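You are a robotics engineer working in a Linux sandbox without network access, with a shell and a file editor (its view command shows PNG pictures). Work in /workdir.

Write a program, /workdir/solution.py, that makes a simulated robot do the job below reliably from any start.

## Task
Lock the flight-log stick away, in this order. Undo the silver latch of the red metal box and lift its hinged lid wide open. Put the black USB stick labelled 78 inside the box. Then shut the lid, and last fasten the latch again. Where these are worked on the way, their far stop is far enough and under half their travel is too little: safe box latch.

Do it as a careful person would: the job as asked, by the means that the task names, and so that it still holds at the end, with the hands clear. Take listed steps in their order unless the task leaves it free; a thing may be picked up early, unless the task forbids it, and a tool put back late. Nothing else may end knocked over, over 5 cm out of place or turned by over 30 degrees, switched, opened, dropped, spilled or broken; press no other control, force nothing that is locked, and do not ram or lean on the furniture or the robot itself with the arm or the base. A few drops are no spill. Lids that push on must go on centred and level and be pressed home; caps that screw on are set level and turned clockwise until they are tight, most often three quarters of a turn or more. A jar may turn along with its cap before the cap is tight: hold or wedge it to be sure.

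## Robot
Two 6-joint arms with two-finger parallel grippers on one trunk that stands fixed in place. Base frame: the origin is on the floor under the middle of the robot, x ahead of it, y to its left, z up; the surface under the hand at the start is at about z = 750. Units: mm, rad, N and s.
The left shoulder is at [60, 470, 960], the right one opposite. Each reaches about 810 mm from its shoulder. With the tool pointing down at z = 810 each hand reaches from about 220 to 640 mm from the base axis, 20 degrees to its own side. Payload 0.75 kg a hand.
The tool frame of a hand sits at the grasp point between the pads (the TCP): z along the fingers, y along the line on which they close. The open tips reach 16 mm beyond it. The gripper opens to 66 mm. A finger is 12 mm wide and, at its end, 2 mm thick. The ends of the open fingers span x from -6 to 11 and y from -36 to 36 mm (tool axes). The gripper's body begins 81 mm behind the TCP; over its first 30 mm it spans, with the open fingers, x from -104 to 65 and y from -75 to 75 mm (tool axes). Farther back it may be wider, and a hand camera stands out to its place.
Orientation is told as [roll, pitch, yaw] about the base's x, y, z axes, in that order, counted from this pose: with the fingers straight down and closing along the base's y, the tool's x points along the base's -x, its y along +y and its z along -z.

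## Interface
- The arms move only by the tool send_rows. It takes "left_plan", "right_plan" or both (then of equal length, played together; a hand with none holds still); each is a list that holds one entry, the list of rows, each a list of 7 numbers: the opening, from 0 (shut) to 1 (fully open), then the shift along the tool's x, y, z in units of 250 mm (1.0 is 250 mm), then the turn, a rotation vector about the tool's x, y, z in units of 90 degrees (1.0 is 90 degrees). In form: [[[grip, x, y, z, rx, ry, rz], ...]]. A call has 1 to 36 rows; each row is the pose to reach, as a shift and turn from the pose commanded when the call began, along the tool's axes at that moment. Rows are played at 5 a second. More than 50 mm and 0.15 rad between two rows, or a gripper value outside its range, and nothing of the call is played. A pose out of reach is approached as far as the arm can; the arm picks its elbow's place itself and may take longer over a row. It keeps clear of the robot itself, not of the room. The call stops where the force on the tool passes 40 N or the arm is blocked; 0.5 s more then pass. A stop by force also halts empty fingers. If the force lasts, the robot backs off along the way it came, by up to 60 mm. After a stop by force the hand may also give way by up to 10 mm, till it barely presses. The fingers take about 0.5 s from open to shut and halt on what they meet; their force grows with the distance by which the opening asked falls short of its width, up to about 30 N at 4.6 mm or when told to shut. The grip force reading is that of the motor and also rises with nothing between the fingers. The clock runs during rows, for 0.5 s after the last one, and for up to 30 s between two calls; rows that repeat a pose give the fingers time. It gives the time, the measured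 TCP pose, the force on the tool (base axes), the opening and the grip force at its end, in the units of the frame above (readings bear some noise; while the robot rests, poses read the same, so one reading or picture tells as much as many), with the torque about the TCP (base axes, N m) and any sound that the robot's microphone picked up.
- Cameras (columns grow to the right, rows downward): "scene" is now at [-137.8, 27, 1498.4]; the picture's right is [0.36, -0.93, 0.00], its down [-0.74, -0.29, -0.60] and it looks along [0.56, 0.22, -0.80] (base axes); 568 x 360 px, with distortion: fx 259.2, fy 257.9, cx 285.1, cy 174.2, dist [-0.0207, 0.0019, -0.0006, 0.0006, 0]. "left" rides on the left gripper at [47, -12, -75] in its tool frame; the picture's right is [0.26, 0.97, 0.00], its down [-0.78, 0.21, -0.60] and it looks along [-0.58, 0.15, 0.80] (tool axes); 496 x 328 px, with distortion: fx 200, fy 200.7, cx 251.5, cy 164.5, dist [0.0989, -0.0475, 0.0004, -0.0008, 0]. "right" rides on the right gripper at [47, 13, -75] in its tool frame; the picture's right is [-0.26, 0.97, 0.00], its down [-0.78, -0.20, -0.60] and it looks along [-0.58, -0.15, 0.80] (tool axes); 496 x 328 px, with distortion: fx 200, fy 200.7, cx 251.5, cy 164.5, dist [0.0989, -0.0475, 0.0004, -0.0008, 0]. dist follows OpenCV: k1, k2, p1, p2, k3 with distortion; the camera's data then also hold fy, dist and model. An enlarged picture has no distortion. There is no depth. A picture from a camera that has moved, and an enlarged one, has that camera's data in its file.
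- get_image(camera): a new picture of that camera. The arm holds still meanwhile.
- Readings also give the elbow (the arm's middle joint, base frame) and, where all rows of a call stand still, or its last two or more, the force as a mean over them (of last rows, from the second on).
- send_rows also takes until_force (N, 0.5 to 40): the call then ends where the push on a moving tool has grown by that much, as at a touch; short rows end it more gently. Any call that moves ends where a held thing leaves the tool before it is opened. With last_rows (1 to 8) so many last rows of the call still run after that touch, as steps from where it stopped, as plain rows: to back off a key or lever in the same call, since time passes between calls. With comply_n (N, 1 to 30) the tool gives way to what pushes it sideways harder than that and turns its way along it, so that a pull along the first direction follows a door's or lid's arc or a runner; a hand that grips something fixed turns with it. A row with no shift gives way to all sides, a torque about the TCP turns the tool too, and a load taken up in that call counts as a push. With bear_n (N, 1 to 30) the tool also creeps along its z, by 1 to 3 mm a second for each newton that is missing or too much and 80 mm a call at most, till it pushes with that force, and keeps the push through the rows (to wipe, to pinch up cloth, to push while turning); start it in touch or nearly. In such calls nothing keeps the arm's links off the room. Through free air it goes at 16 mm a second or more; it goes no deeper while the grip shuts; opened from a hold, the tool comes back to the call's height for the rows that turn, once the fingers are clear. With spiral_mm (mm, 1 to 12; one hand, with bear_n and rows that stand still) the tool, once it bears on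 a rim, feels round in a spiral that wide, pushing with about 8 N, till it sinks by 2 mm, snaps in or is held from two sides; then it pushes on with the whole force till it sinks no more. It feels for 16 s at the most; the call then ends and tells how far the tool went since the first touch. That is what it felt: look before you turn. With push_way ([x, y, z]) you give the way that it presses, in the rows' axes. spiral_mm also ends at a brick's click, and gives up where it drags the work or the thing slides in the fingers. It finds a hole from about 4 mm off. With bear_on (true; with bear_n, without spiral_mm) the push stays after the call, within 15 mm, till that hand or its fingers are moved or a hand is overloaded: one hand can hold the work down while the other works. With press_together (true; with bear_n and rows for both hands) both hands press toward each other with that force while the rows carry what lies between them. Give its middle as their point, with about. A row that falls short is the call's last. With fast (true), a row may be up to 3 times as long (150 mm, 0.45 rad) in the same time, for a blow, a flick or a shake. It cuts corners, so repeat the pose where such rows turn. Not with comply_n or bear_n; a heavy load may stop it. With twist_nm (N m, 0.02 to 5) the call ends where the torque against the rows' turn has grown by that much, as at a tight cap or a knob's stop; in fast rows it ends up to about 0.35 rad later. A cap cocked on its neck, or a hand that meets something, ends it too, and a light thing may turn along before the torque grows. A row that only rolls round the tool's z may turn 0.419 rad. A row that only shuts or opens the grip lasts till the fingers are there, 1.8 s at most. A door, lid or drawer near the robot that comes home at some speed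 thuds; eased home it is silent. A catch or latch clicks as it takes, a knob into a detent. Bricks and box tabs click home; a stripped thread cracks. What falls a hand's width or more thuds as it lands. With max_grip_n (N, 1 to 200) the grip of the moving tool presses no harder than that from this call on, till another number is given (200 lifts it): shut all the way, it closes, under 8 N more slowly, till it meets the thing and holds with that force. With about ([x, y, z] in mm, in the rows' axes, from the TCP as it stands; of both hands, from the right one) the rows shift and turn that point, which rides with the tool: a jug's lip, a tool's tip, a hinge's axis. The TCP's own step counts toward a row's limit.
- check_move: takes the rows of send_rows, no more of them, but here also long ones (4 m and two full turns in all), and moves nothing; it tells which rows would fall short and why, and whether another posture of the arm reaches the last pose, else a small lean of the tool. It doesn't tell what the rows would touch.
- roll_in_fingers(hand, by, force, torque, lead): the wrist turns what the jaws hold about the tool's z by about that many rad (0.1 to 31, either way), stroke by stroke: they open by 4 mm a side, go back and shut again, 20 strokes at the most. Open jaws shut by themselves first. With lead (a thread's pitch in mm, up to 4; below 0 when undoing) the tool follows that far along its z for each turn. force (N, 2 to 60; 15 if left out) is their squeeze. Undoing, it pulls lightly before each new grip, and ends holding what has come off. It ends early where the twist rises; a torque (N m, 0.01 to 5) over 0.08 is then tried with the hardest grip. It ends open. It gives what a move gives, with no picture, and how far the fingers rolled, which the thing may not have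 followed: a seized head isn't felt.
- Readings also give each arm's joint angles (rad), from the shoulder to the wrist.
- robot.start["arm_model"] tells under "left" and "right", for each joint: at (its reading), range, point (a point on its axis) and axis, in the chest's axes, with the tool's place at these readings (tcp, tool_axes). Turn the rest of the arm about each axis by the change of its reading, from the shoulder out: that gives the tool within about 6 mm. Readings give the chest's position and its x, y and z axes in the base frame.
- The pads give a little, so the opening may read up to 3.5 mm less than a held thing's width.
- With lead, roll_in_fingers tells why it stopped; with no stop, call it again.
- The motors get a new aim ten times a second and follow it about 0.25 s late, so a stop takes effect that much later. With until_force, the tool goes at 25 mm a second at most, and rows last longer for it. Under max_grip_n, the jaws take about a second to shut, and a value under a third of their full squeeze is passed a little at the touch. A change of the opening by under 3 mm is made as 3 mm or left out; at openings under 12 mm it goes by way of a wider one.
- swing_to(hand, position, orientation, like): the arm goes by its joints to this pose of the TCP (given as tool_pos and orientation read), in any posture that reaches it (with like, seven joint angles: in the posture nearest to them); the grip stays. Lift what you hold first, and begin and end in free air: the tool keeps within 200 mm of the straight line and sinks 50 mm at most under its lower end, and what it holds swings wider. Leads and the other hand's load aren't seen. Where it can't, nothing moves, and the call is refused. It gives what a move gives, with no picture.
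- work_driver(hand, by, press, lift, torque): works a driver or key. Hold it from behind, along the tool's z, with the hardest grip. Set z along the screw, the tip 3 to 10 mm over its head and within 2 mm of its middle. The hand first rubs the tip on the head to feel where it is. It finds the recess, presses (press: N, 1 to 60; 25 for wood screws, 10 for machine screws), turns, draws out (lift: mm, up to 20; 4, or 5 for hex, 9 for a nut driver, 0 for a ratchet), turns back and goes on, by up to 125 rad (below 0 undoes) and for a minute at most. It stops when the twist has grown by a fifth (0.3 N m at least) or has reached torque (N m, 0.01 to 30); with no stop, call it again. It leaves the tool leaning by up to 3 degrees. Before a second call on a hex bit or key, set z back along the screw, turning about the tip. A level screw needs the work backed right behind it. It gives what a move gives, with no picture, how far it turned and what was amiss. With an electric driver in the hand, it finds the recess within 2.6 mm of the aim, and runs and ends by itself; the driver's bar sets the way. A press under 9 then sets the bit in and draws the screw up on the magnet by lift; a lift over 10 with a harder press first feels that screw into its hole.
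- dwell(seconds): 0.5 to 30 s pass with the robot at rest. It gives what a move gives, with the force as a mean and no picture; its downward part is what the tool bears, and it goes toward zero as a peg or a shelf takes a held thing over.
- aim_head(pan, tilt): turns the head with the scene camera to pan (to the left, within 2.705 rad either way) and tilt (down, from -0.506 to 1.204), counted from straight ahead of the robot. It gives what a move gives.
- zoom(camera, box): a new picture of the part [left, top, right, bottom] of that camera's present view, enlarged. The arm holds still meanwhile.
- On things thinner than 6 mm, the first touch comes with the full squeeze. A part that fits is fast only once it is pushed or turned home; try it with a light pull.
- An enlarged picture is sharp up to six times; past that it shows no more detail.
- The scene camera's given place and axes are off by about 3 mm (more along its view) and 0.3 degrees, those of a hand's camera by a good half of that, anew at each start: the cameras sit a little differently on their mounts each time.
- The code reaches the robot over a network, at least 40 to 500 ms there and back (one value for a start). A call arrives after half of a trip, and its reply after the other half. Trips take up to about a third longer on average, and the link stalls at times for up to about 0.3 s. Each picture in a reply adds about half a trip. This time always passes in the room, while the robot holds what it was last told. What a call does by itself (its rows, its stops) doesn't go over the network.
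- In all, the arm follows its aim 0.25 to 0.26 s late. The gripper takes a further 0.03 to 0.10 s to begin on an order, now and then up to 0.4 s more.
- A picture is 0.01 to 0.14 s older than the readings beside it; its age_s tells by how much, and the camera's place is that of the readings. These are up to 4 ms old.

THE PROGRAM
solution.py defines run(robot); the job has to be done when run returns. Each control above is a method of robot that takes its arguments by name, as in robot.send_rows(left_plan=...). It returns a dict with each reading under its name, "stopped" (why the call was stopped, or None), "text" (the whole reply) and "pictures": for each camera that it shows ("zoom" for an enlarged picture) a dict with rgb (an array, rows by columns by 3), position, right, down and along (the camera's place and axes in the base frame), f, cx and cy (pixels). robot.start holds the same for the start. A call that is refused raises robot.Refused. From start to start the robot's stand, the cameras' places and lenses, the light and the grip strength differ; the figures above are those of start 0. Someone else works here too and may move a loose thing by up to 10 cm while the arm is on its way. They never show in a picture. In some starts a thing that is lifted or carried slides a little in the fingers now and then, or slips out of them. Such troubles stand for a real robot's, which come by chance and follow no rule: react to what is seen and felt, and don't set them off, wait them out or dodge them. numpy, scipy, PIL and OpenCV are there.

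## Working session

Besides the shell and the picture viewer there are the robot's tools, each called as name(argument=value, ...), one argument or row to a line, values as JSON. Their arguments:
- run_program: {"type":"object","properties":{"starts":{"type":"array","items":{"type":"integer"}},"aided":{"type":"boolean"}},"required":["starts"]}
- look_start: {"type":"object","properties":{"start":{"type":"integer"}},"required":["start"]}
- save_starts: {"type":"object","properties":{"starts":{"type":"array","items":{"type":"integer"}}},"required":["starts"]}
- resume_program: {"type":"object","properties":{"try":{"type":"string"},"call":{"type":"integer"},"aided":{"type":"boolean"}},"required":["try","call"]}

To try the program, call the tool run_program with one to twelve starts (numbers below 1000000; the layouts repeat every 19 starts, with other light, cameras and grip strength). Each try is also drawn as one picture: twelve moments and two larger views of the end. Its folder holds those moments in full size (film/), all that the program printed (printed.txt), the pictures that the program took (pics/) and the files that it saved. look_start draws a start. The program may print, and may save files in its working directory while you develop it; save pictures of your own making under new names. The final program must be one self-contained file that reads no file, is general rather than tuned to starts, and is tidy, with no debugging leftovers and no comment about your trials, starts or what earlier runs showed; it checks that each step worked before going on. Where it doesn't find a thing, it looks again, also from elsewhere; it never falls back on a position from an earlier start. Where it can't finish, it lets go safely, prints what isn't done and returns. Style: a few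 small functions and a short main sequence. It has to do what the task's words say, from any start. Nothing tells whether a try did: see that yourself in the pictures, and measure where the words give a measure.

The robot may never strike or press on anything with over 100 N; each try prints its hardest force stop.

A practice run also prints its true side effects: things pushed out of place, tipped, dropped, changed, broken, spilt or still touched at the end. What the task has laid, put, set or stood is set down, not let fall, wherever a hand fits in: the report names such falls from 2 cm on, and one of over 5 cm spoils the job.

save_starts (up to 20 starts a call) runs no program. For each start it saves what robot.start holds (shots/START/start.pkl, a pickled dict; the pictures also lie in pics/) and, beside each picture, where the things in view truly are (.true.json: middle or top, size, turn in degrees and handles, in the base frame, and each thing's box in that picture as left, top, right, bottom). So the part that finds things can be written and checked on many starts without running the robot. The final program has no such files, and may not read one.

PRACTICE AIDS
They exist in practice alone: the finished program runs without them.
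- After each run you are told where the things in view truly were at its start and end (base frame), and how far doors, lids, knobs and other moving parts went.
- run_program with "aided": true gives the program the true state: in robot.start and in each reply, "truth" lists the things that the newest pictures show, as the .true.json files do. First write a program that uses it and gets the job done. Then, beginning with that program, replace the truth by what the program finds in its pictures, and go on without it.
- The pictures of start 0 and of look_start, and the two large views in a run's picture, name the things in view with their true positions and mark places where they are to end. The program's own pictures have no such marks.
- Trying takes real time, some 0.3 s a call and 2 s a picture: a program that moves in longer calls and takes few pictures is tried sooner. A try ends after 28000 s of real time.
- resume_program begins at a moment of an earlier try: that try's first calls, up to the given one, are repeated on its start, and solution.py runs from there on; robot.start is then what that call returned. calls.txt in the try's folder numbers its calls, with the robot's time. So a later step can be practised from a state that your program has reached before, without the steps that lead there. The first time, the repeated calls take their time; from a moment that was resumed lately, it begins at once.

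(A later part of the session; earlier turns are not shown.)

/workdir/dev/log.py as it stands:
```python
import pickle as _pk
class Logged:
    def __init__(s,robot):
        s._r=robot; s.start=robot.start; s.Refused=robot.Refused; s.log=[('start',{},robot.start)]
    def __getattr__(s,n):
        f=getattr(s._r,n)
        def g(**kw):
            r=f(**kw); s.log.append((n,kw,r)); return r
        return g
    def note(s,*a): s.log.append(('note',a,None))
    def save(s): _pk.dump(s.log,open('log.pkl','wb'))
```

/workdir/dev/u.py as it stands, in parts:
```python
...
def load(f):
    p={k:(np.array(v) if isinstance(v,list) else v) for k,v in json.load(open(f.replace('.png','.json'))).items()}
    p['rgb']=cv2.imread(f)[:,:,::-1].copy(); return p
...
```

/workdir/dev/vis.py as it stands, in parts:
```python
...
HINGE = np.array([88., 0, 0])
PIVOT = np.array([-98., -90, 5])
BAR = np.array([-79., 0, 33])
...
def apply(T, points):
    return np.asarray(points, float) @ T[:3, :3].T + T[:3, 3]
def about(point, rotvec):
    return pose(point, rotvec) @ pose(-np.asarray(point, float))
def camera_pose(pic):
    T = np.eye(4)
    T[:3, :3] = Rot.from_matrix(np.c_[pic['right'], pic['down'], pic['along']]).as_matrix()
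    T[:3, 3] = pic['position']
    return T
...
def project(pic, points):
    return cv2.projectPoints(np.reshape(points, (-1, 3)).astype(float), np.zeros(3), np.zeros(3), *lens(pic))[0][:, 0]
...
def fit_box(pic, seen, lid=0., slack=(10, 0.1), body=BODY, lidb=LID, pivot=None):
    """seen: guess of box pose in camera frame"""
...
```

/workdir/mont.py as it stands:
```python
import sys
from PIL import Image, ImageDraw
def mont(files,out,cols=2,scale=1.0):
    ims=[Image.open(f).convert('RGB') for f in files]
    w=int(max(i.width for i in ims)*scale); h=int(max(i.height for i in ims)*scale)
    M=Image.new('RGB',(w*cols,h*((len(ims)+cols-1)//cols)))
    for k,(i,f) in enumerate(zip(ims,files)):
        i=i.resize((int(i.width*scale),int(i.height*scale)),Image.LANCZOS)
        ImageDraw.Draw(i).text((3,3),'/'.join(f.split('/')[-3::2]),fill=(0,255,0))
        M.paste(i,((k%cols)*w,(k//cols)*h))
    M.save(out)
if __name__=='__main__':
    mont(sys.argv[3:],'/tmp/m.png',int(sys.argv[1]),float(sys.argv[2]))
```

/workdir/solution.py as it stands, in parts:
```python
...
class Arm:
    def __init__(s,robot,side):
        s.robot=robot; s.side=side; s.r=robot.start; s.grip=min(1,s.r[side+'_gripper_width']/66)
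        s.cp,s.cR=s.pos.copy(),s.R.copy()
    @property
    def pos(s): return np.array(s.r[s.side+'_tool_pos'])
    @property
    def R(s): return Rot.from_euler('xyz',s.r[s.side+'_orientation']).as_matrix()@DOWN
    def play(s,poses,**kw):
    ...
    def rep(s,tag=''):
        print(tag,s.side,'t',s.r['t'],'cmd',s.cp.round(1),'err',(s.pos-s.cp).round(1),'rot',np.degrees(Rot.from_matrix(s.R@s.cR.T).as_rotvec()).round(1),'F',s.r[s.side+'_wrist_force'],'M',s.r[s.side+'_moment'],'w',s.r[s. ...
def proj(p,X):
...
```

View /tmp/m.png

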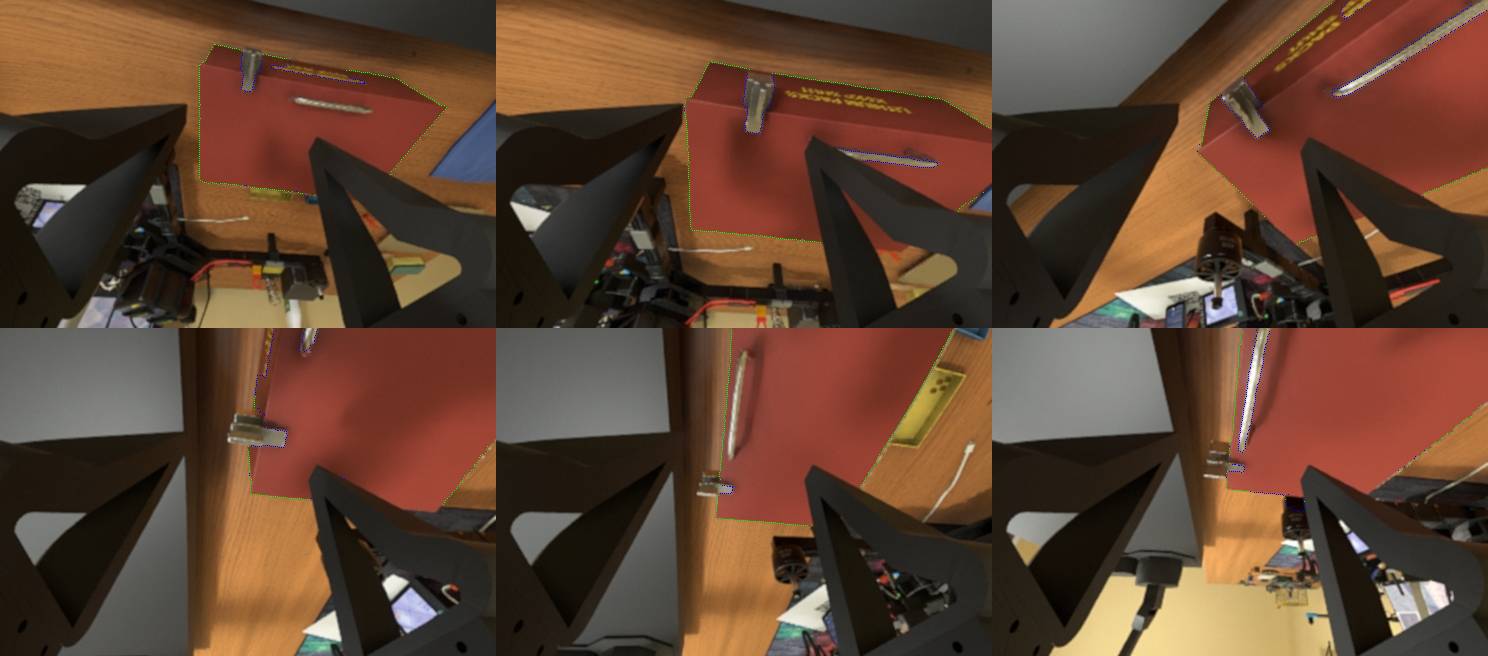

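```bash
cd /workdir
cat > dev/arm.py <<'E'
DOWN = pose(rotvec=(0, np.pi, 0))
def shift(x=0,y=0,z=0): return pose((x,y,z))
def turn(x=0,y=0,z=0): return pose(rotvec=np.radians((x,y,z)))
inv=np.linalg.inv
def rotvec(T): return Rot.from_matrix(T[:3,:3]).as_rotvec()
class Hand:
    def __init__(s,robot,side):
        s.robot,s.side,s.reply=robot,side,robot.start
        s.grip=1.0; s.offset=np.zeros(3); s.tilt=np.zeros(3)
    def read(s,name): return np.array(s.reply[f'{s.side}_{name}'])
    def reading(s):
        return pose(s.read('tool_pos'),Rot.from_euler('xyz',s.read('orientation')).as_rotvec())@DOWN
    def pose(s):
        T=s.reading(); return pose(s.offset)@about(T[:3,3],s.tilt)@T
    def play(s,path,grip=None,**kw):
        s.grip=s.grip if grip is None else grip
        now=s.reading(); rows=[]
        for T in path:
            T=pose(-s.offset)@about(T[:3,3],-s.tilt)@T
            d=inv(now)@T
            rows.append([float(s.grip),*map(float,d[:3,3]/250),*map(float,rotvec(d)/(np.pi/2))])
        s.reply=s.robot.send_rows(**{s.side+'_plan':[rows]},**kw)
        s.rep(path[-1]); return s.reply['stopped']
    def rep(s,T):
        P=s.pose(); r=s.reply
        extra=[l for l in r['text'].split('\n') if not l.startswith(('t:','left_','right_','chest','head','left joints','right joints'))]
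        print(s.side[0],r['t'],P[:3,3].round(1),'err',(P[:3,3]-T[:3,3]).round(1),np.degrees(rotvec(P@inv(T))).round(1),'F',s.read('wrist_force').round(),'M',s.read('moment'),'w',s.read('gripper_width'),s.read('grasp_force'),r['stopped'] or '',*extra)
    def move(s,T,grip=None,step=30,tol=None,ang=0.12,**kw):
        for _ in range(6 if tol else 1):
            A=s.pose(); d=T[:3,3]-A[:3,3]; v=rotvec(T@inv(A))
            if _ and np.linalg.norm(d)<tol: break
            n=int(max(1,np.ceil(np.linalg.norm(d)/step),np.ceil(np.linalg.norm(v)/ang)))
            stop=s.play([pose(d*k/n)@about(A[:3,3],v*k/n)@A for k in range(1,n+1)],grip,**kw)
            if stop: return stop
    def fingers(s,grip,**kw): return s.play([s.pose()]*3,grip,**kw)
    def look(s,box,lid=0):
        pic=s.robot.get_image(camera=s.side)['pictures'][s.side]
        mount=inv(s.reading())@camera_pose(pic); P=s.pose()
        T,m,d=fit_box(pic,inv(P@mount)@box,lid=lid,pivot=apply(inv(box),P[:3,3]))
        true=box@inv(T)@inv(mount); R=s.reading()
        print('look',(true-R)[:3,3].round(1),np.degrees(rotvec(true@inv(R))).round(1),(abs(m)<1).sum(),len(m))
        return (true-R)[:3,3],rotvec(true@inv(R))
def truth(r): return {t['name']:t for t in r.get('truth',[])}
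def zoomat(robot,p,cam,X,w):
    u,v=project(p,apply(inv(camera_pose(p)),X))[0]; H,W=p['rgb'].shape[:2]; h=w*H/W
    u=np.clip(u,w,W-w); v=np.clip(v,h,H-h)
    return robot.zoom(camera=cam,box=[int(u-w),int(v-h),int(u+w),int(v+h)])
np.set_printoptions(suppress=True,linewidth=200)
def run(robot):
    robot=Logged(robot)
    try: main(robot)
    finally: robot.save()
E
cat > dev/e3.py <<'E'
def main(robot):
    box=pose(np.array(truth(robot.start)['safe box latch']['pivot'])-PIVOT)
    L=Hand(robot,'left')
    robot.aim_head(pan=0.1,tilt=0.9)
    p=robot.get_image(camera='scene')['pictures']['scene']
    def state():
        T=truth(robot.get_image(camera='scene')); print('   STATE',[(n,T[n].get('now',T[n]['centre'])) for n in ('safe box latch','safe box lid','battery safe box') if n in T])
    at=box@pose(PIVOT)
    L.move(at@shift(z=150)@DOWN); L.offset,L.tilt=L.look(box)
    L.move(at@shift(z=70)@DOWN,tol=3); L.offset,L.tilt=L.look(box)
    robot.zoom(camera='left',box=[150,60,370,205])
    L.move(at@shift(z=45)@DOWN,grip=0.4,tol=1.5)
    L.move(at@shift(z=25)@DOWN,step=10,tol=1.5)
    robot.get_image(camera='left'); zoomat(robot,p,'scene',at[:3,3],47)
    L.fingers(0,max_grip_n=20)
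    zoomat(robot,p,'scene',at[:3,3],47)
    for a in (-30,-60,-85,-92,-98):
        P=L.pose(); cur=np.degrees(rotvec(P@inv(DOWN))[2])
        L.move(about(P[:3,3],(0,0,np.radians(a-cur)))@P); state()
    P=L.pose(); L.move(about(P[:3,3],(0,0,np.radians(5)))@P)
    L.fingers(0.25)
    L.move(shift(z=70)@L.pose(),tol=5); state()
    zoomat(robot,p,'scene',at[:3,3],47)
    hold=turn(y=5)@turn(x=-25)@turn(z=-90)@DOWN
    bar=BAR+[0,15,0]
    L.move(box@pose(bar)@shift(z=45)@hold,grip=0.45,tol=2)
    L.move(box@pose(bar)@hold,step=12,tol=1.5)
    robot.get_image(camera='left'); zoomat(robot,p,'scene',apply(box,bar),47)
    L.fingers(0,max_grip_n=20)
    f=lambda a: box@pose(apply(about(HINGE,(0,np.radians(a),0)),bar))@hold
    for a in range(0,100,20):
        A=L.pose(); d=A@inv(f(a)); d=pose(A[:3,3]-f(a)[:3,3])
        R=A.copy(); R[:3,3]=0
        L.play([d@pose(f(a+k)[:3,3])@R for k in (5,10,15,20)]); state()
    robot.get_image(camera='left'); zoomat(robot,p,'scene',L.pose()[:3,3],47)
    zoomat(robot,p,'scene',box[:3,3],90)
E
cat dev/vis.py dev/log.py dev/arm.py dev/e3.py > solution.py
```

```text
(no output)
```

run_program(
  starts=[0],
  aided=true,
)

```text
start 0: the program ran to its end; ended at 54 s after 62 calls; force stops 0; side effects: safe lid is still touched; picture: runs/005_start0/film.png
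truly, at the start (base frame, mm): safe box latch middle [277.0, 80.0, 861.0], turned to 0.0 degrees (shut 0.0, open 90.0); safe box lid middle [368.0, 170.0, 853.0], turned to -0.0 degrees (shut 0.0, open 100.0); usb stick middle [594.0, -155.0, 758.0], turned -4.0 degrees; battery safe box middle [359.0, 170.0, 802.0], turned -90.0 degrees; propeller nut middle [409.0, -53.0, 907.0], turned -90.0 degrees; aisle side heavy motor middle [409.0, -53.0, 860.0], turned to -0.0 degrees (shut 0.0, open 360.0); aisle side propeller middle [601.0, -540.0, 870.0], turned -90.0 degrees; aisle side small motor middle [607.0, -556.0, 857.0], turned to 0.0 degrees (shut 0.0, open 360.0)
truly, at the end (base frame, mm): safe box latch middle [272.0, 79.0, 861.0], turned to 90.0 degrees (shut 0.0, open 90.0); safe box lid middle [477.0, 172.0, 938.0], turned to 99.4 degrees (shut 0.0, open 100.0); usb stick middle [594.0, -155.0, 758.0], turned -4.0 degrees; battery safe box top [371.0, 173.0, 753.0], turned -91.0 degrees; yellow parts tray middle [545.0, 180.0, 759.0], turned -90.0 degrees; brass frame nut middle [533.0, 176.0, 754.0], turned 2.0 degrees; brass frame nut middle [563.0, 206.0, 754.0], turned -21.0 degrees; brass frame nut middle [565.0, 217.0, 754.0], turned -44.0 degrees; brass frame nut middle [575.0, 211.0, 754.0], turned -67.0 degrees; brass frame nut middle [574.0, 221.0, 754.0], turned -90.0 degrees; battery safe box middle [361.0, 174.0, 802.0], turned -91.0 degrees; drone power plug middle [761.0, 179.0, 872.0], turned -90.0 degrees; propeller nut middle [409.0, -53.0, 907.0], turned -90.0 degrees; blue parts tray middle [545.0, 320.0, 759.0], turned -90.0 degrees; aisle side heavy motor middle [409.0, -53.0, 860.0], turned to -0.0 degrees (shut 0.0, open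 360.0); white data plug middle [686.0, 140.0, 752.0], turned -90.0 degrees
truly, parts that move: safe box latch turns from 0 (shut) to 90 (open) degrees: 0 at the start, 0 to 90 on the way, 90 at the end; safe box lid turns from 0 (shut) to 100 (open) degrees: -0 at the start, -0 to 99.4 on the way, 99.4 at the end; aisle side heavy motor turns from 0 (shut) to 360 (open) degrees: -0 at the start, -0 to -0 on the way, -0 at the end; aisle side small motor turns from 0 (shut) to 360 (open) degrees: 0 at the start, 0 to 0 on the way, 0 at the end; outer heavy motor turns from 0 (shut) to 360 (open) degrees: -0 at the start, -0 to -0 on the way, -0 at the end
802.0])]
l 30.4 [270.1  78.7 878.8] err [0.2 0.1 0. ] [-0.1  0.2 -1.1] F [-4.  2.  4.] M [-0.3  -0.41  0.16] w 4.5 17.3 
l 31.8 [271.4  79.9 878.2] err [ 1.3  1.2 -0.6] [ 0.3 -0.1 -0.1] F [-0.  2.  4.] M [-0.17  0.01 -0.01] w 16.5 0.1 
l 33.1 [270.2  82.7 926.7] err [ -1.2   2.8 -21.5] [2.3 1.3 0.1] F [-1.  2. -8.] M [-0.34 -0.08  0.  ] w 16.5 0.1 
l 34.0 [272.2  79.8 948.4] err [ 0.8 -0.1  0.2] [ 0.2 -0.   0. ] F [-1.  1. -9.] M [-0.26 -0.24 -0.06] w 16.5 0.1 
   STATE [('safe box latch', 90.0), ('safe box lid', -0.0), ('battery safe box', [359.0, 170.0, 802.0])]
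l 35.9 [290.3 182.1 935.1] err [-0.7 -2.9  7.1] [-0.7 -0.3 -0.5] F [11. -9. -1.] M [ 0.2   0.22 -0.14] w 29.5 0.2 
l 36.8 [290.  185.1 932.1] err [-1.   0.1  4.1] [-1.1 -0.   0.1] F [ 9. -8.  2.] M [ 0.06  0.35 -0.09] w 29.5 0.0 
l 37.7 [291.  187.1 931.1] err [0.  2.1 3.1] [-0.4 -0.2  0.4] F [-2.  2.  1.] M [ 0.08  0.34 -0.16] w 29.5 0.1 
l 38.6 [291.  185.4 928.6] err [0.  0.4 0.6] [ 0.2 -0.2 -0.1] F [-10.   8.  -3.] M [-0.2  -0.17  0.14] w 29.5 0.0 
l 40.1 [293.6 181.5 887.8] err [ 2.6 -3.5  4.8] [-0.1 -0.6 -0.1] F [ 3. -1.  6.] M [ 0.22  0.25 -0.19] w 29.5 0.0 
l 41.0 [290.7 183.5 882.9] err [-0.3 -1.5 -0.1] [-0.1  0.   0.1] F [ 2. -2.  6.] M [ 0.21  0.29 -0.18] w 29.5 0.0 
l 44.2 [288.4 183.3 881.3] err [-2.3 -0.2 -1.6] [-0.3  0.5 -0.2] F [-1. -1.  7.] M [-0.03  0.17 -0.08] w 3.5 18.8 
l 45.7 [302.1 185.7 921.6] err [ -7.7   2.4 -14.8] [ 1.6  1.9 -0.5] F [ -7.   1. -10.] M [-0.18 -0.26  0.11] w 3.2 18.1 
   STATE [('safe box latch', 90.0), ('safe box lid', 14.8), ('battery safe box', [361.0, 172.0, 802.0])]
l 47.4 [345.2 187.2 976.3] err [ 4.2  1.5 10.2] [-1.  -1.7  0.6] F [-11.   3.  -9.] M [-0.24 -0.24  0.15] w 3.0 16.9 
   STATE [('safe box latch', 90.0), ('safe box lid', 38.9), ('battery safe box', [361.0, 174.0, 802.0])]
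l 49.1 [ 396.4  186.4 1005.4] err [-0.6 -0.8  0.6] [-0.   0.1  0. ] F [-16.   7.  -6.] M [-0.25 -0.15  0.14] w 3.0 16.7 
   STATE [('safe box latch', 90.0), ('safe box lid', 59.0), ('battery safe box', [361.0, 174.0, 802.0])]
l 50.9 [ 454.4  185.5 1014.9] err [-0.4 -0.9  0.4] [-0.1  0.2  0. ] F [-19.   7.  -7.] M [-0.1  -0.22  0.19] w 2.8 15.8 
   STATE [('safe box latch', 90.0), ('safe box lid', 79.0), ('battery safe box', [361.0, 174.0, 802.0])]
l 52.8 [ 513.8  184.3 1003.8] err [ 1.4 -1.2  0.4] [ 0.  -0.1 -0.1] F [-26.   8.  -8.] M [-0.1  -0.27  0.17] w 2.5 17.7 
   STATE [('safe box latch', 90.0), ('safe box lid', 99.4), ('battery safe box', [361.0, 174.0, 802.0])]
```

```bash
cd /workdir; head -38 runs/005_start0/printed.txt | cut -c1-170; python3 mont.py 3 1.1 $(ls runs/005_start0/pics/*.png | grep -v scene | tail -n 10 | sed '2d')
```

```text
l 3.6 [ 271.5   83.8 1007.1] err [-0.5  3.8  2.1] [ 0.4  0.2 -0. ] F [-8. 15. -6.] M [0.33 0.26 0.01] w 66.0 0.1 
look [-1.7 -2.   3.6] [-1.9  0.4  2.1] 207 309
l 5.2 [275.1  73.4 930.1] err [ 3.1 -6.6  5.1] [-0.8 -0.4  0.4] F [ 2. -3.  6.] M [0.22 0.22 0.06] w 66.0 0.0 
l 6.1 [271.7  80.7 919.8] err [-0.3  0.7 -5.2] [0.5 0.2 0.1] F [ 5. -8.  5.] M [0.35 0.15 0.08] w 66.0 0.1 
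l 7.0 [271.7  80.9 918.9] err [-0.3  0.9 -6.1] [ 0.6  0.1 -0.3] F [ 5. -9.  2.] M [0.26 0.02 0.04] w 66.0 0.0 
l 7.8 [270.9  81.1 919.3] err [-1.1  1.1 -5.7] [ 0.6  0.3 -0.2] F [ 3. -5. -5.] M [-0.3  -0.29 -0.02] w 66.0 0.1 
l 8.7 [270.3  82.  920.2] err [-1.7  2.  -4.8] [ 0.9  0.5 -0.2] F [-0.  2. -8.] M [-0.34 -0.24 -0.02] w 66.0 0.1 
l 9.6 [271.1  80.4 925.3] err [-0.9  0.4  0.3] [ 0.1  0.1 -0.2] F [-0.  0. -9.] M [-0.04  0.    0.01] w 66.0 0.0 
look [-3.8 -3.9 -0.4] [-1.7 -0.7  2.4] 282 352
l 11.0 [275.4  73.9 917.3] err [ 3.4 -6.1 17.3] [-2.2 -1.5  0.1] F [ 2. -6.  4.] M [0.36 0.06 0.01] w 26.0 0.0 
l 11.9 [272.5  79.8 903.2] err [ 0.5 -0.2  3.2] [-0.7 -0.1  0.1] F [ 1. -4.  6.] M [0.36 0.09 0.02] w 26.0 0.0 
l 12.8 [271.8  81.7 897.4] err [-0.2  1.7 -2.6] [0.2 0.2 0. ] F [-4.  8.  1.] M [-0.38 -0.11  0.01] w 26.0 0.1 
l 13.6 [271.2  82.  897.2] err [-0.8  2.  -2.8] [ 0.5  0.2 -0.1] F [-5. 11. -2.] M [-0.34 -0.09  0.01] w 26.0 0.1 
l 14.5 [271.4  81.  898.8] err [-0.6  1.  -1.2] [ 0.5  0.1 -0.1] F [-8. 12. -2.] M [-0.35 -0.12  0.02] w 26.0 0.0 
l 15.4 [271.7  80.5 898.9] err [-0.3  0.5 -1.1] [ 0.2  0.  -0.1] F [-5.  7.  1.] M [0.36 0.14 0.02] w 26.0 0.0 
l 16.5 [274.4  75.7 888.6] err [ 2.4 -4.3  8.6] [-0.9 -0.6 -0. ] F [ 2. -4.  7.] M [ 0.35  0.09 -0.04] w 26.0 0.2 
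l 17.3 [271.8  79.8 880.3] err [-0.2 -0.2  0.3] [-0.2  0.   0.2] F [ 2. -3.  6.] M [ 0.35  0.1  -0.07] w 26.0 0.1 
l 20.3 [271.8  79.9 878.6] err [ 0.   0.1 -1.7] [-0.1  0.2 -0.2] F [-5.  5.  3.] M [-0.4  -0.3   0.03] w 3.8 18.2 
l 22.2 [271.5  78.9 878.9] err [-0.3 -1.   0.3] [-0.3 -0.3  0.8] F [-5.  6.  3.] M [0.1  0.15 0.09] w 3.8 18.2 
   STATE [('safe box latch', 29.1), ('safe box lid', -0.0), ('battery safe box', [359.0, 170.0, 802.0])]
l 24.1 [271.   78.5 878.9] err [-0.5 -0.4  0. ] [-0.1 -0.  -0.3] F [ 0. -2.  7.] M [0.38 0.12 0.05] w 4.0 18.3 
   STATE [('safe box latch', 60.1), ('safe box lid', -0.0), ('battery safe box', [359.0, 170.0, 802.0])]
l 25.9 [270.4  78.6 878.9] err [-0.6  0.1  0. ] [-0.2 -0.   0. ] F [-4.  5.  5.] M [-0.2  -0.16  0.04] w 4.0 18.5 
   STATE [('safe box latch', 84.8), ('safe box lid', -0.0), ('battery safe box', [359.0, 170.0, 802.0])]
l 27.3 [270.3  78.5 878.9] err [-0.1 -0.1  0. ] [ 0.1 -0.   1. ] F [-4.  4.  4.] M [-0.24 -0.34  0.24] w 4.0 18.6  heard: click
   STATE [('safe box latch', 90.0), ('safe box lid', -0.0), ('battery safe box', [359.0, 170.0, 802.0])]
l 29.2 [269.9  78.6 878.8] err [-0.4  0.1 -0.1] [ 0.1  0.1 -0.1] F [-3.  1.  5.] M [-0.3  -0.36  0.32] w 5.5 20.3 
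   STATE [('safe box latch', 90.0), ('safe box lid', -0.0), ('battery safe box', [359.0, 170.0, 802.0])]
l 30.4 [270.1  78.7 878.8] err [0.2 0.1 0. ] [-0.1  0.2 -1.1] F [-4.  2.  4.] M [-0.3  -0.41  0.16] w 4.5 17.3 
l 31.8 [271.4  79.9 878.2] err [ 1.3  1.2 -0.6] [ 0.3 -0.1 -0.1] F [-0.  2.  4.] M [-0.17  0.01 -0.01] w 16.5 0.1 
l 33.1 [270.2  82.7 926.7] err [ -1.2   2.8 -21.5] [2.3 1.3 0.1] F [-1.  2. -8.] M [-0.34 -0.08  0.  ] w 16.5 0.1 
l 34.0 [272.2  79.8 948.4] err [ 0.8 -0.1  0.2] [ 0.2 -0.   0. ] F [-1.  1. -9.] M [-0.26 -0.24 -0.06] w 16.5 0.1 
   STATE [('safe box latch', 90.0), ('safe box lid', -0.0), ('battery safe box', [359.0, 170.0, 802.0])]
l 35.9 [290.3 182.1 935.1] err [-0.7 -2.9  7.1] [-0.7 -0.3 -0.5] F [11. -9. -1.] M [ 0.2   0.22 -0.14] w 29.5 0.2 
l 36.8 [290.  185.1 932.1] err [-1.   0.1  4.1] [-1.1 -0.   0.1] F [ 9. -8.  2.] M [ 0.06  0.35 -0.09] w 29.5 0.0 
l 37.7 [291.  187.1 931.1] err [0.  2.1 3.1] [-0.4 -0.2  0.4] F [-2.  2.  1.] M [ 0.08  0.34 -0.16] w 29.5 0.1 
l 38.6 [291.  185.4 928.6] err [0.  0.4 0.6] [ 0.2 -0.2 -0.1] F [-10.   8.  -3.] M [-0.2  -0.17  0.14] w 29.5 0.0 
l 40.1 [293.6 181.5 887.8] err [ 2.6 -3.5  4.8] [-0.1 -0.6 -0.1] F [ 3. -1.  6.] M [ 0.22  0.25 -0.19] w 29.5 0.0 
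```

View /tmp/m.png

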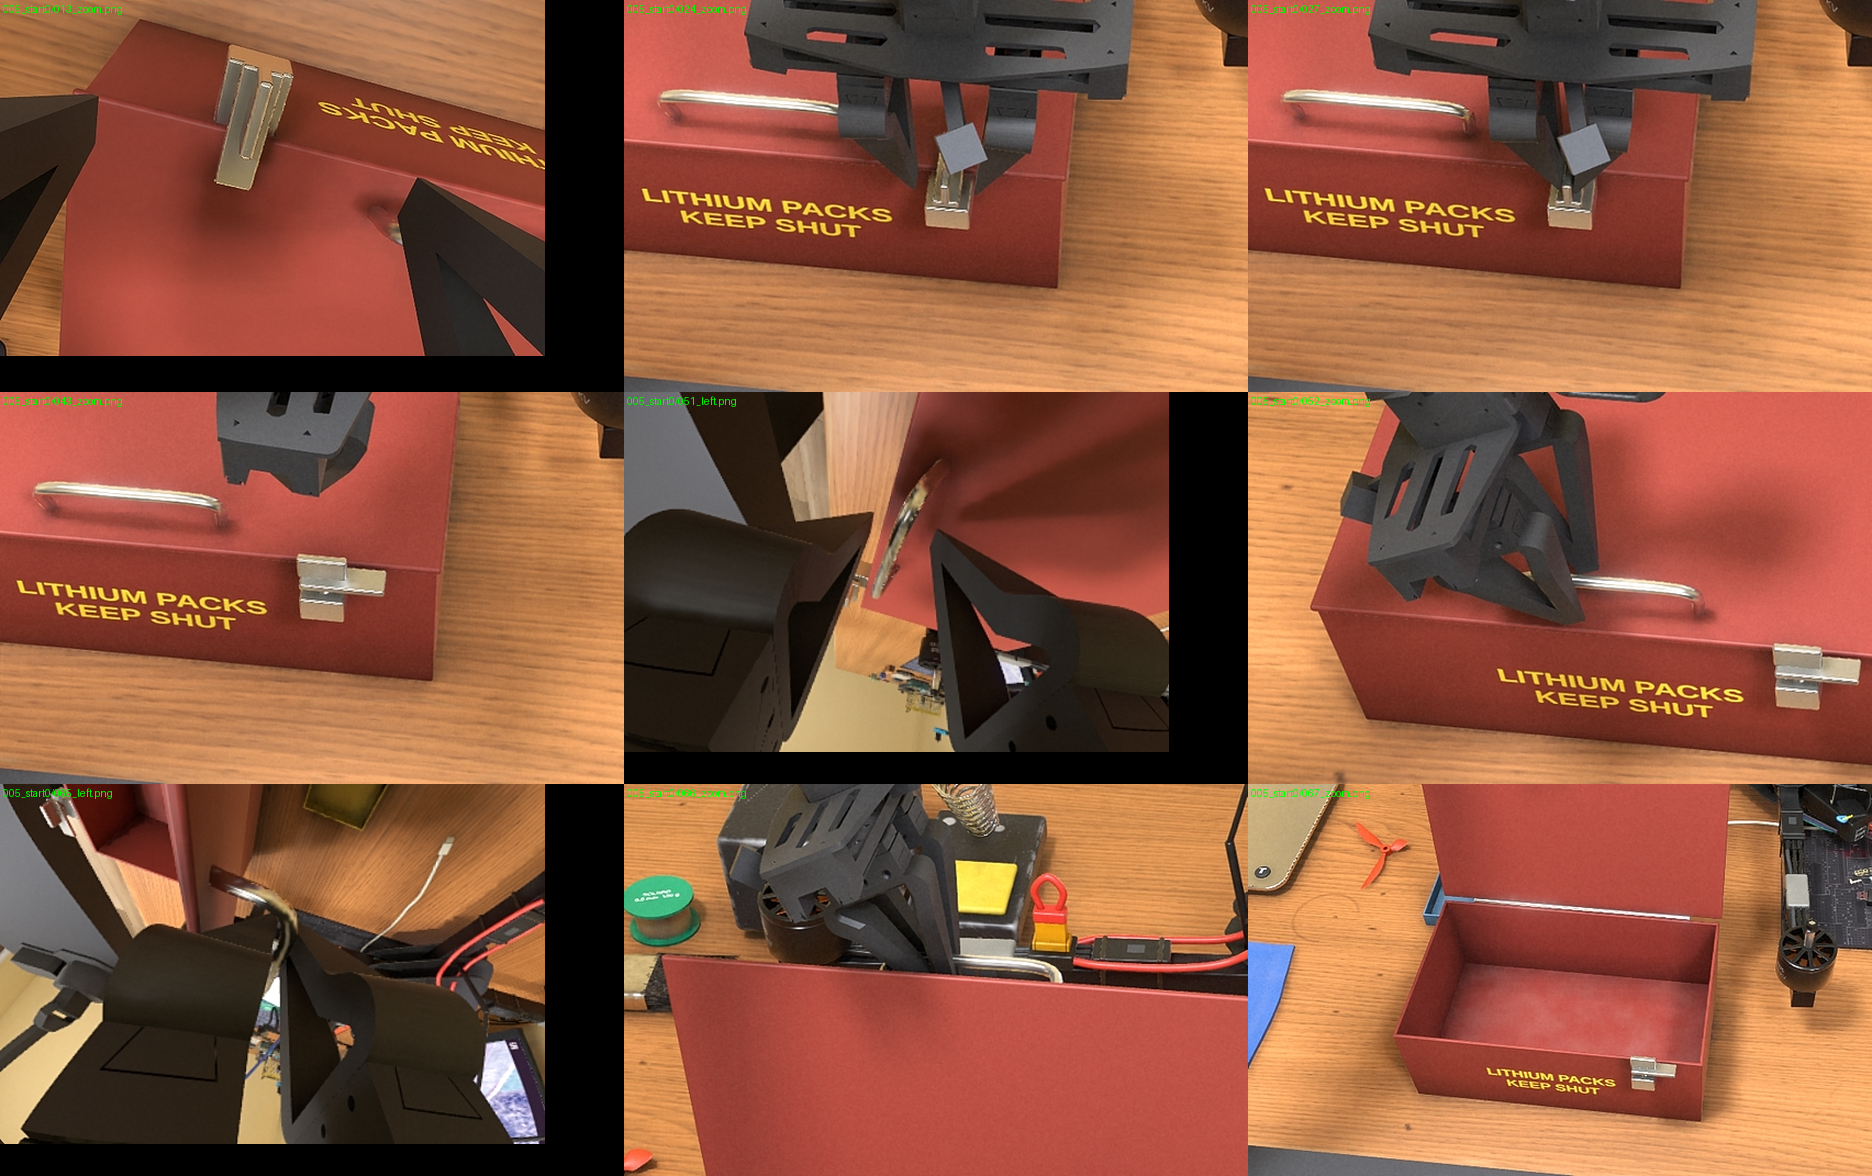

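```bash
cd /workdir
cat > dev/a4.py <<'E'
import pickle,sys; sys.path.insert(0,'dev')
from base import *; from kin import *
np.set_printoptions(suppress=True,linewidth=200,precision=1)
for run in sys.argv[1:]:
    log=pickle.load(open(run+'/log.pkl','rb')); m=log[0][2]['arm_model']['left']
    qp=np.array(log[0][2]['left_joint angles'])[J6]; D=[];E=[];TQ=[]
    for n,a,r in log:
        if n=='note' and a[0]=='cmd':
            _,cp,cR,r=a; q=np.array(r['left_joint angles']); p,R,Jm=fk(m,q)
            pm=np.array(r['left_tool_pos']); Rm=Rot.from_euler('xyz',r['left_orientation']).as_matrix()@DOWN
            E.append(np.linalg.solve(Jm,np.r_[pm-cp,Rot.from_matrix(Rm@cR.T).as_rotvec()])*1000); D.append((q[J6]-qp)*1000); qp=q[J6]
            TQ.append(Jm.T@np.r_[np.array(r['left_wrist_force'])/1000,r['left_moment']])
    D=np.array(D);E=np.array(E);TQ=np.array(TQ)
    print(run)
    for j in range(6):
        u=D[:,j]>4; d=D[:,j]<-4; k=np.polyfit(TQ[:,j],E[:,j],1)
        print(j,'plus %.1f +- %.1f minus %.1f +- %.1f'%(E[u,j].mean(),E[u,j].std(),E[d,j].mean(),E[d,j].std()),'e vs tau',k,'res %.1f'%np.std(E[:,j]-np.polyval(k,TQ[:,j])),'tau %.2f %.2f'%(TQ[u,j].mean(),TQ[d,j].mean()))
E
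python3 dev/a4.py runs/004_start[012]
```

```text
runs/004_start0
0 plus -3.2 +- 2.0 minus 3.2 +- 1.4 e vs tau [6.2 0.3] res 2.4 tau -0.20 0.22
1 plus -8.9 +- 2.7 minus 22.6 +- 4.1 e vs tau [0.3 8. ] res 13.5 tau 0.55 0.23
2 plus -9.7 +- 5.4 minus 8.5 +- 3.1 e vs tau [ 2.  -1.4] res 4.1 tau -3.87 4.71
3 plus -10.8 +- 1.9 minus 0.6 +- 4.8 e vs tau [-3.3 -1.4] res 2.3 tau 0.44 0.12
4 plus -3.5 +- 2.5 minus 5.9 +- 4.8 e vs tau [-1.2  0.5] res 4.8 tau 0.26 -1.52
5 plus -4.3 +- 2.5 minus 4.7 +- 3.6 e vs tau [68.4 -0.1] res 3.7 tau -0.03 0.04
runs/004_start1
0 plus -0.1 +- 2.4 minus 6.6 +- 2.4 e vs tau [5.  3.3] res 3.1 tau -0.21 0.12
1 plus -6.2 +- 6.5 minus 20.1 +- 3.7 e vs tau [1.9 7.3] res 11.6 tau 0.27 0.64
2 plus -8.2 +- 3.5 minus 8.3 +- 3.2 e vs tau [ 2.1 -0.5] res 3.5 tau -3.67 4.07
3 plus -13.2 +- 3.8 minus -4.2 +- 3.0 e vs tau [-1.9 -7.1] res 1.6 tau 0.33 0.03
4 plus -2.6 +- 3.2 minus 8.0 +- 1.9 e vs tau [-0.6  3.1] res 5.1 tau 0.12 -0.88
5 plus 1.6 +- 2.7 minus 9.3 +- 2.5 e vs tau [52.9  5.2] res 3.5 tau -0.02 0.02
runs/004_start2
0 plus -2.4 +- 3.2 minus 6.6 +- 3.2 e vs tau [6.9 3.1] res 3.5 tau -0.40 0.31
1 plus -9.8 +- 3.2 minus 24.5 +- 6.6 e vs tau [1.6 4.9] res 13.8 tau 0.29 0.88
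2 plus -8.9 +- 5.2 minus 10.6 +- 4.0 e vs tau [ 2.  -0.5] res 4.9 tau -3.78 4.67
3 plus -10.6 +- 6.7 minus -5.9 +- 0.5 e vs tau [-0.7 -7. ] res 1.6 tau 0.51 -0.13
4 plus -4.7 +- 3.3 minus 7.6 +- 4.7 e vs tau [-0.5  1.7] res 6.4 tau 0.24 -1.08
5 plus 1.0 +- 3.2 minus 7.9 +- 3.8 e vs tau [53.9  5. ] res 3.6 tau -0.02 0.02
```

```bash
cd /workdir; python3 - <<'E'
s=open('dev/arm.py').read()
a=s.index('    def play(s,path'); b=s.index('    def rep(s,T)')
s=s[:a]+'''    def jacobian(s,q):
        m=s.robot.start['arm_model'][s.side]; T=np.eye(4); P=[];A=[]
        for point,axis,at,angle in zip(m['point'],m['axis'],m['at'],q):
            P.append(apply(T,point)); A.append(T[:3,:3]@axis)
            T=T@about(point,np.multiply(axis,angle-at))
        return np.c_[np.cross(A,apply(T,m['tcp'])-P),A].T
    def play(s,path,grip=None,**kw):
        s.grip=s.grip if grip is None else grip
        now=last=s.reading(); rows=[]; q=s.read('joint angles'); J=s.jacobian(q); lead0=J@(LAG*s.way)
        for T in path:
            T=pose(-s.offset)@about(T[:3,3],-s.tilt)@T
            dq=np.linalg.pinv(J)@np.r_[(T-last)[:3,3],rotvec(T@inv(last))]
            q=q+dq; last=T; J=s.jacobian(q); s.way=np.clip(s.way+dq/0.003,-1,1)
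            lead=J@(LAG*s.way)-lead0
            d=inv(now)@pose(lead[:3])@about(T[:3,3],lead[3:])@T
            rows.append([float(s.grip),*map(float,d[:3,3]/250),*map(float,rotvec(d)/(np.pi/2))])
        s.reply=s.robot.send_rows(**{s.side+'_plan':[rows]},**kw)
        s.rep(path[-1]); return s.reply['stopped']
'''+s[b:]
s=s.replace("s.grip=1.0;","s.grip=1.0; s.way=np.zeros(7);").replace("step=30,tol=None,ang=0.12","step=25,tol=None,ang=0.1")
s="LAG=np.array([.003,.014,0,.008,0,.004,0])\n"+s
open('dev/arm.py','w').write(s)
E
cat > dev/e4.py <<'E'
def main(robot):
    T=truth(robot.start)
    box=pose(np.array(T['safe box latch']['pivot'])-PIVOT)
    L=Hand(robot,'left'); R=Hand(robot,'right')
    robot.aim_head(pan=0.0,tilt=0.9)
    R.move(shift(300,-400,1120)@DOWN)
    r=robot.get_image(camera='scene'); p=r['pictures']['scene']
    def state(cam='scene'):
        T=truth(robot.get_image(camera=cam)); print('   STATE',[(n,T[n]['centre'],T[n]['yaw']) for n in ('usb stick','battery safe box') if n in T]); return T
    st=np.array(truth(r)['usb stick']['centre'])
    zoomat(robot,p,'scene',st,63)
    at=box@pose(PIVOT)
    L.move(at@shift(z=150)@DOWN); L.offset,L.tilt=L.look(box)
    L.move(at@shift(z=70)@DOWN,tol=2); T=state('left')
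    if np.linalg.norm(np.array(T['safe box latch']['pivot'])-at[:3,3])<5:
        L.move(at@shift(z=45)@DOWN,tol=1.5); state('left')
    L.move(at@shift(z=150)@DOWN); L.move(shift(300,450,1120)@DOWN)
    R.move(box@shift(-110,-200,170)@turn(z=45)@DOWN); R.offset,R.tilt=R.look(box)
    hold=turn(x=30)@turn(z=90)@DOWN
    R.move(box@shift(-30,-380,170)@hold); R.look(box)
    R.move(pose(st)@hold@shift(z=-170),grip=0.7); T=state('right')
    for d in (110,70,45):
        if 'usb stick' not in T or np.linalg.norm(np.array(T['usb stick']['centre'])-st)>5: break
        R.move(pose(st)@hold@shift(z=-d),tol=2); T=state('right')
        if d==70: robot.zoom(camera='right',box=[130,30,350,175])
    robot.get_image(camera='scene')
    R.move(R.pose()@shift(z=-120)); R.move(shift(300,-400,1120)@DOWN); state()
E
cat dev/vis.py dev/log.py dev/arm.py dev/e4.py > solution.py
```

```text
(no output)
```

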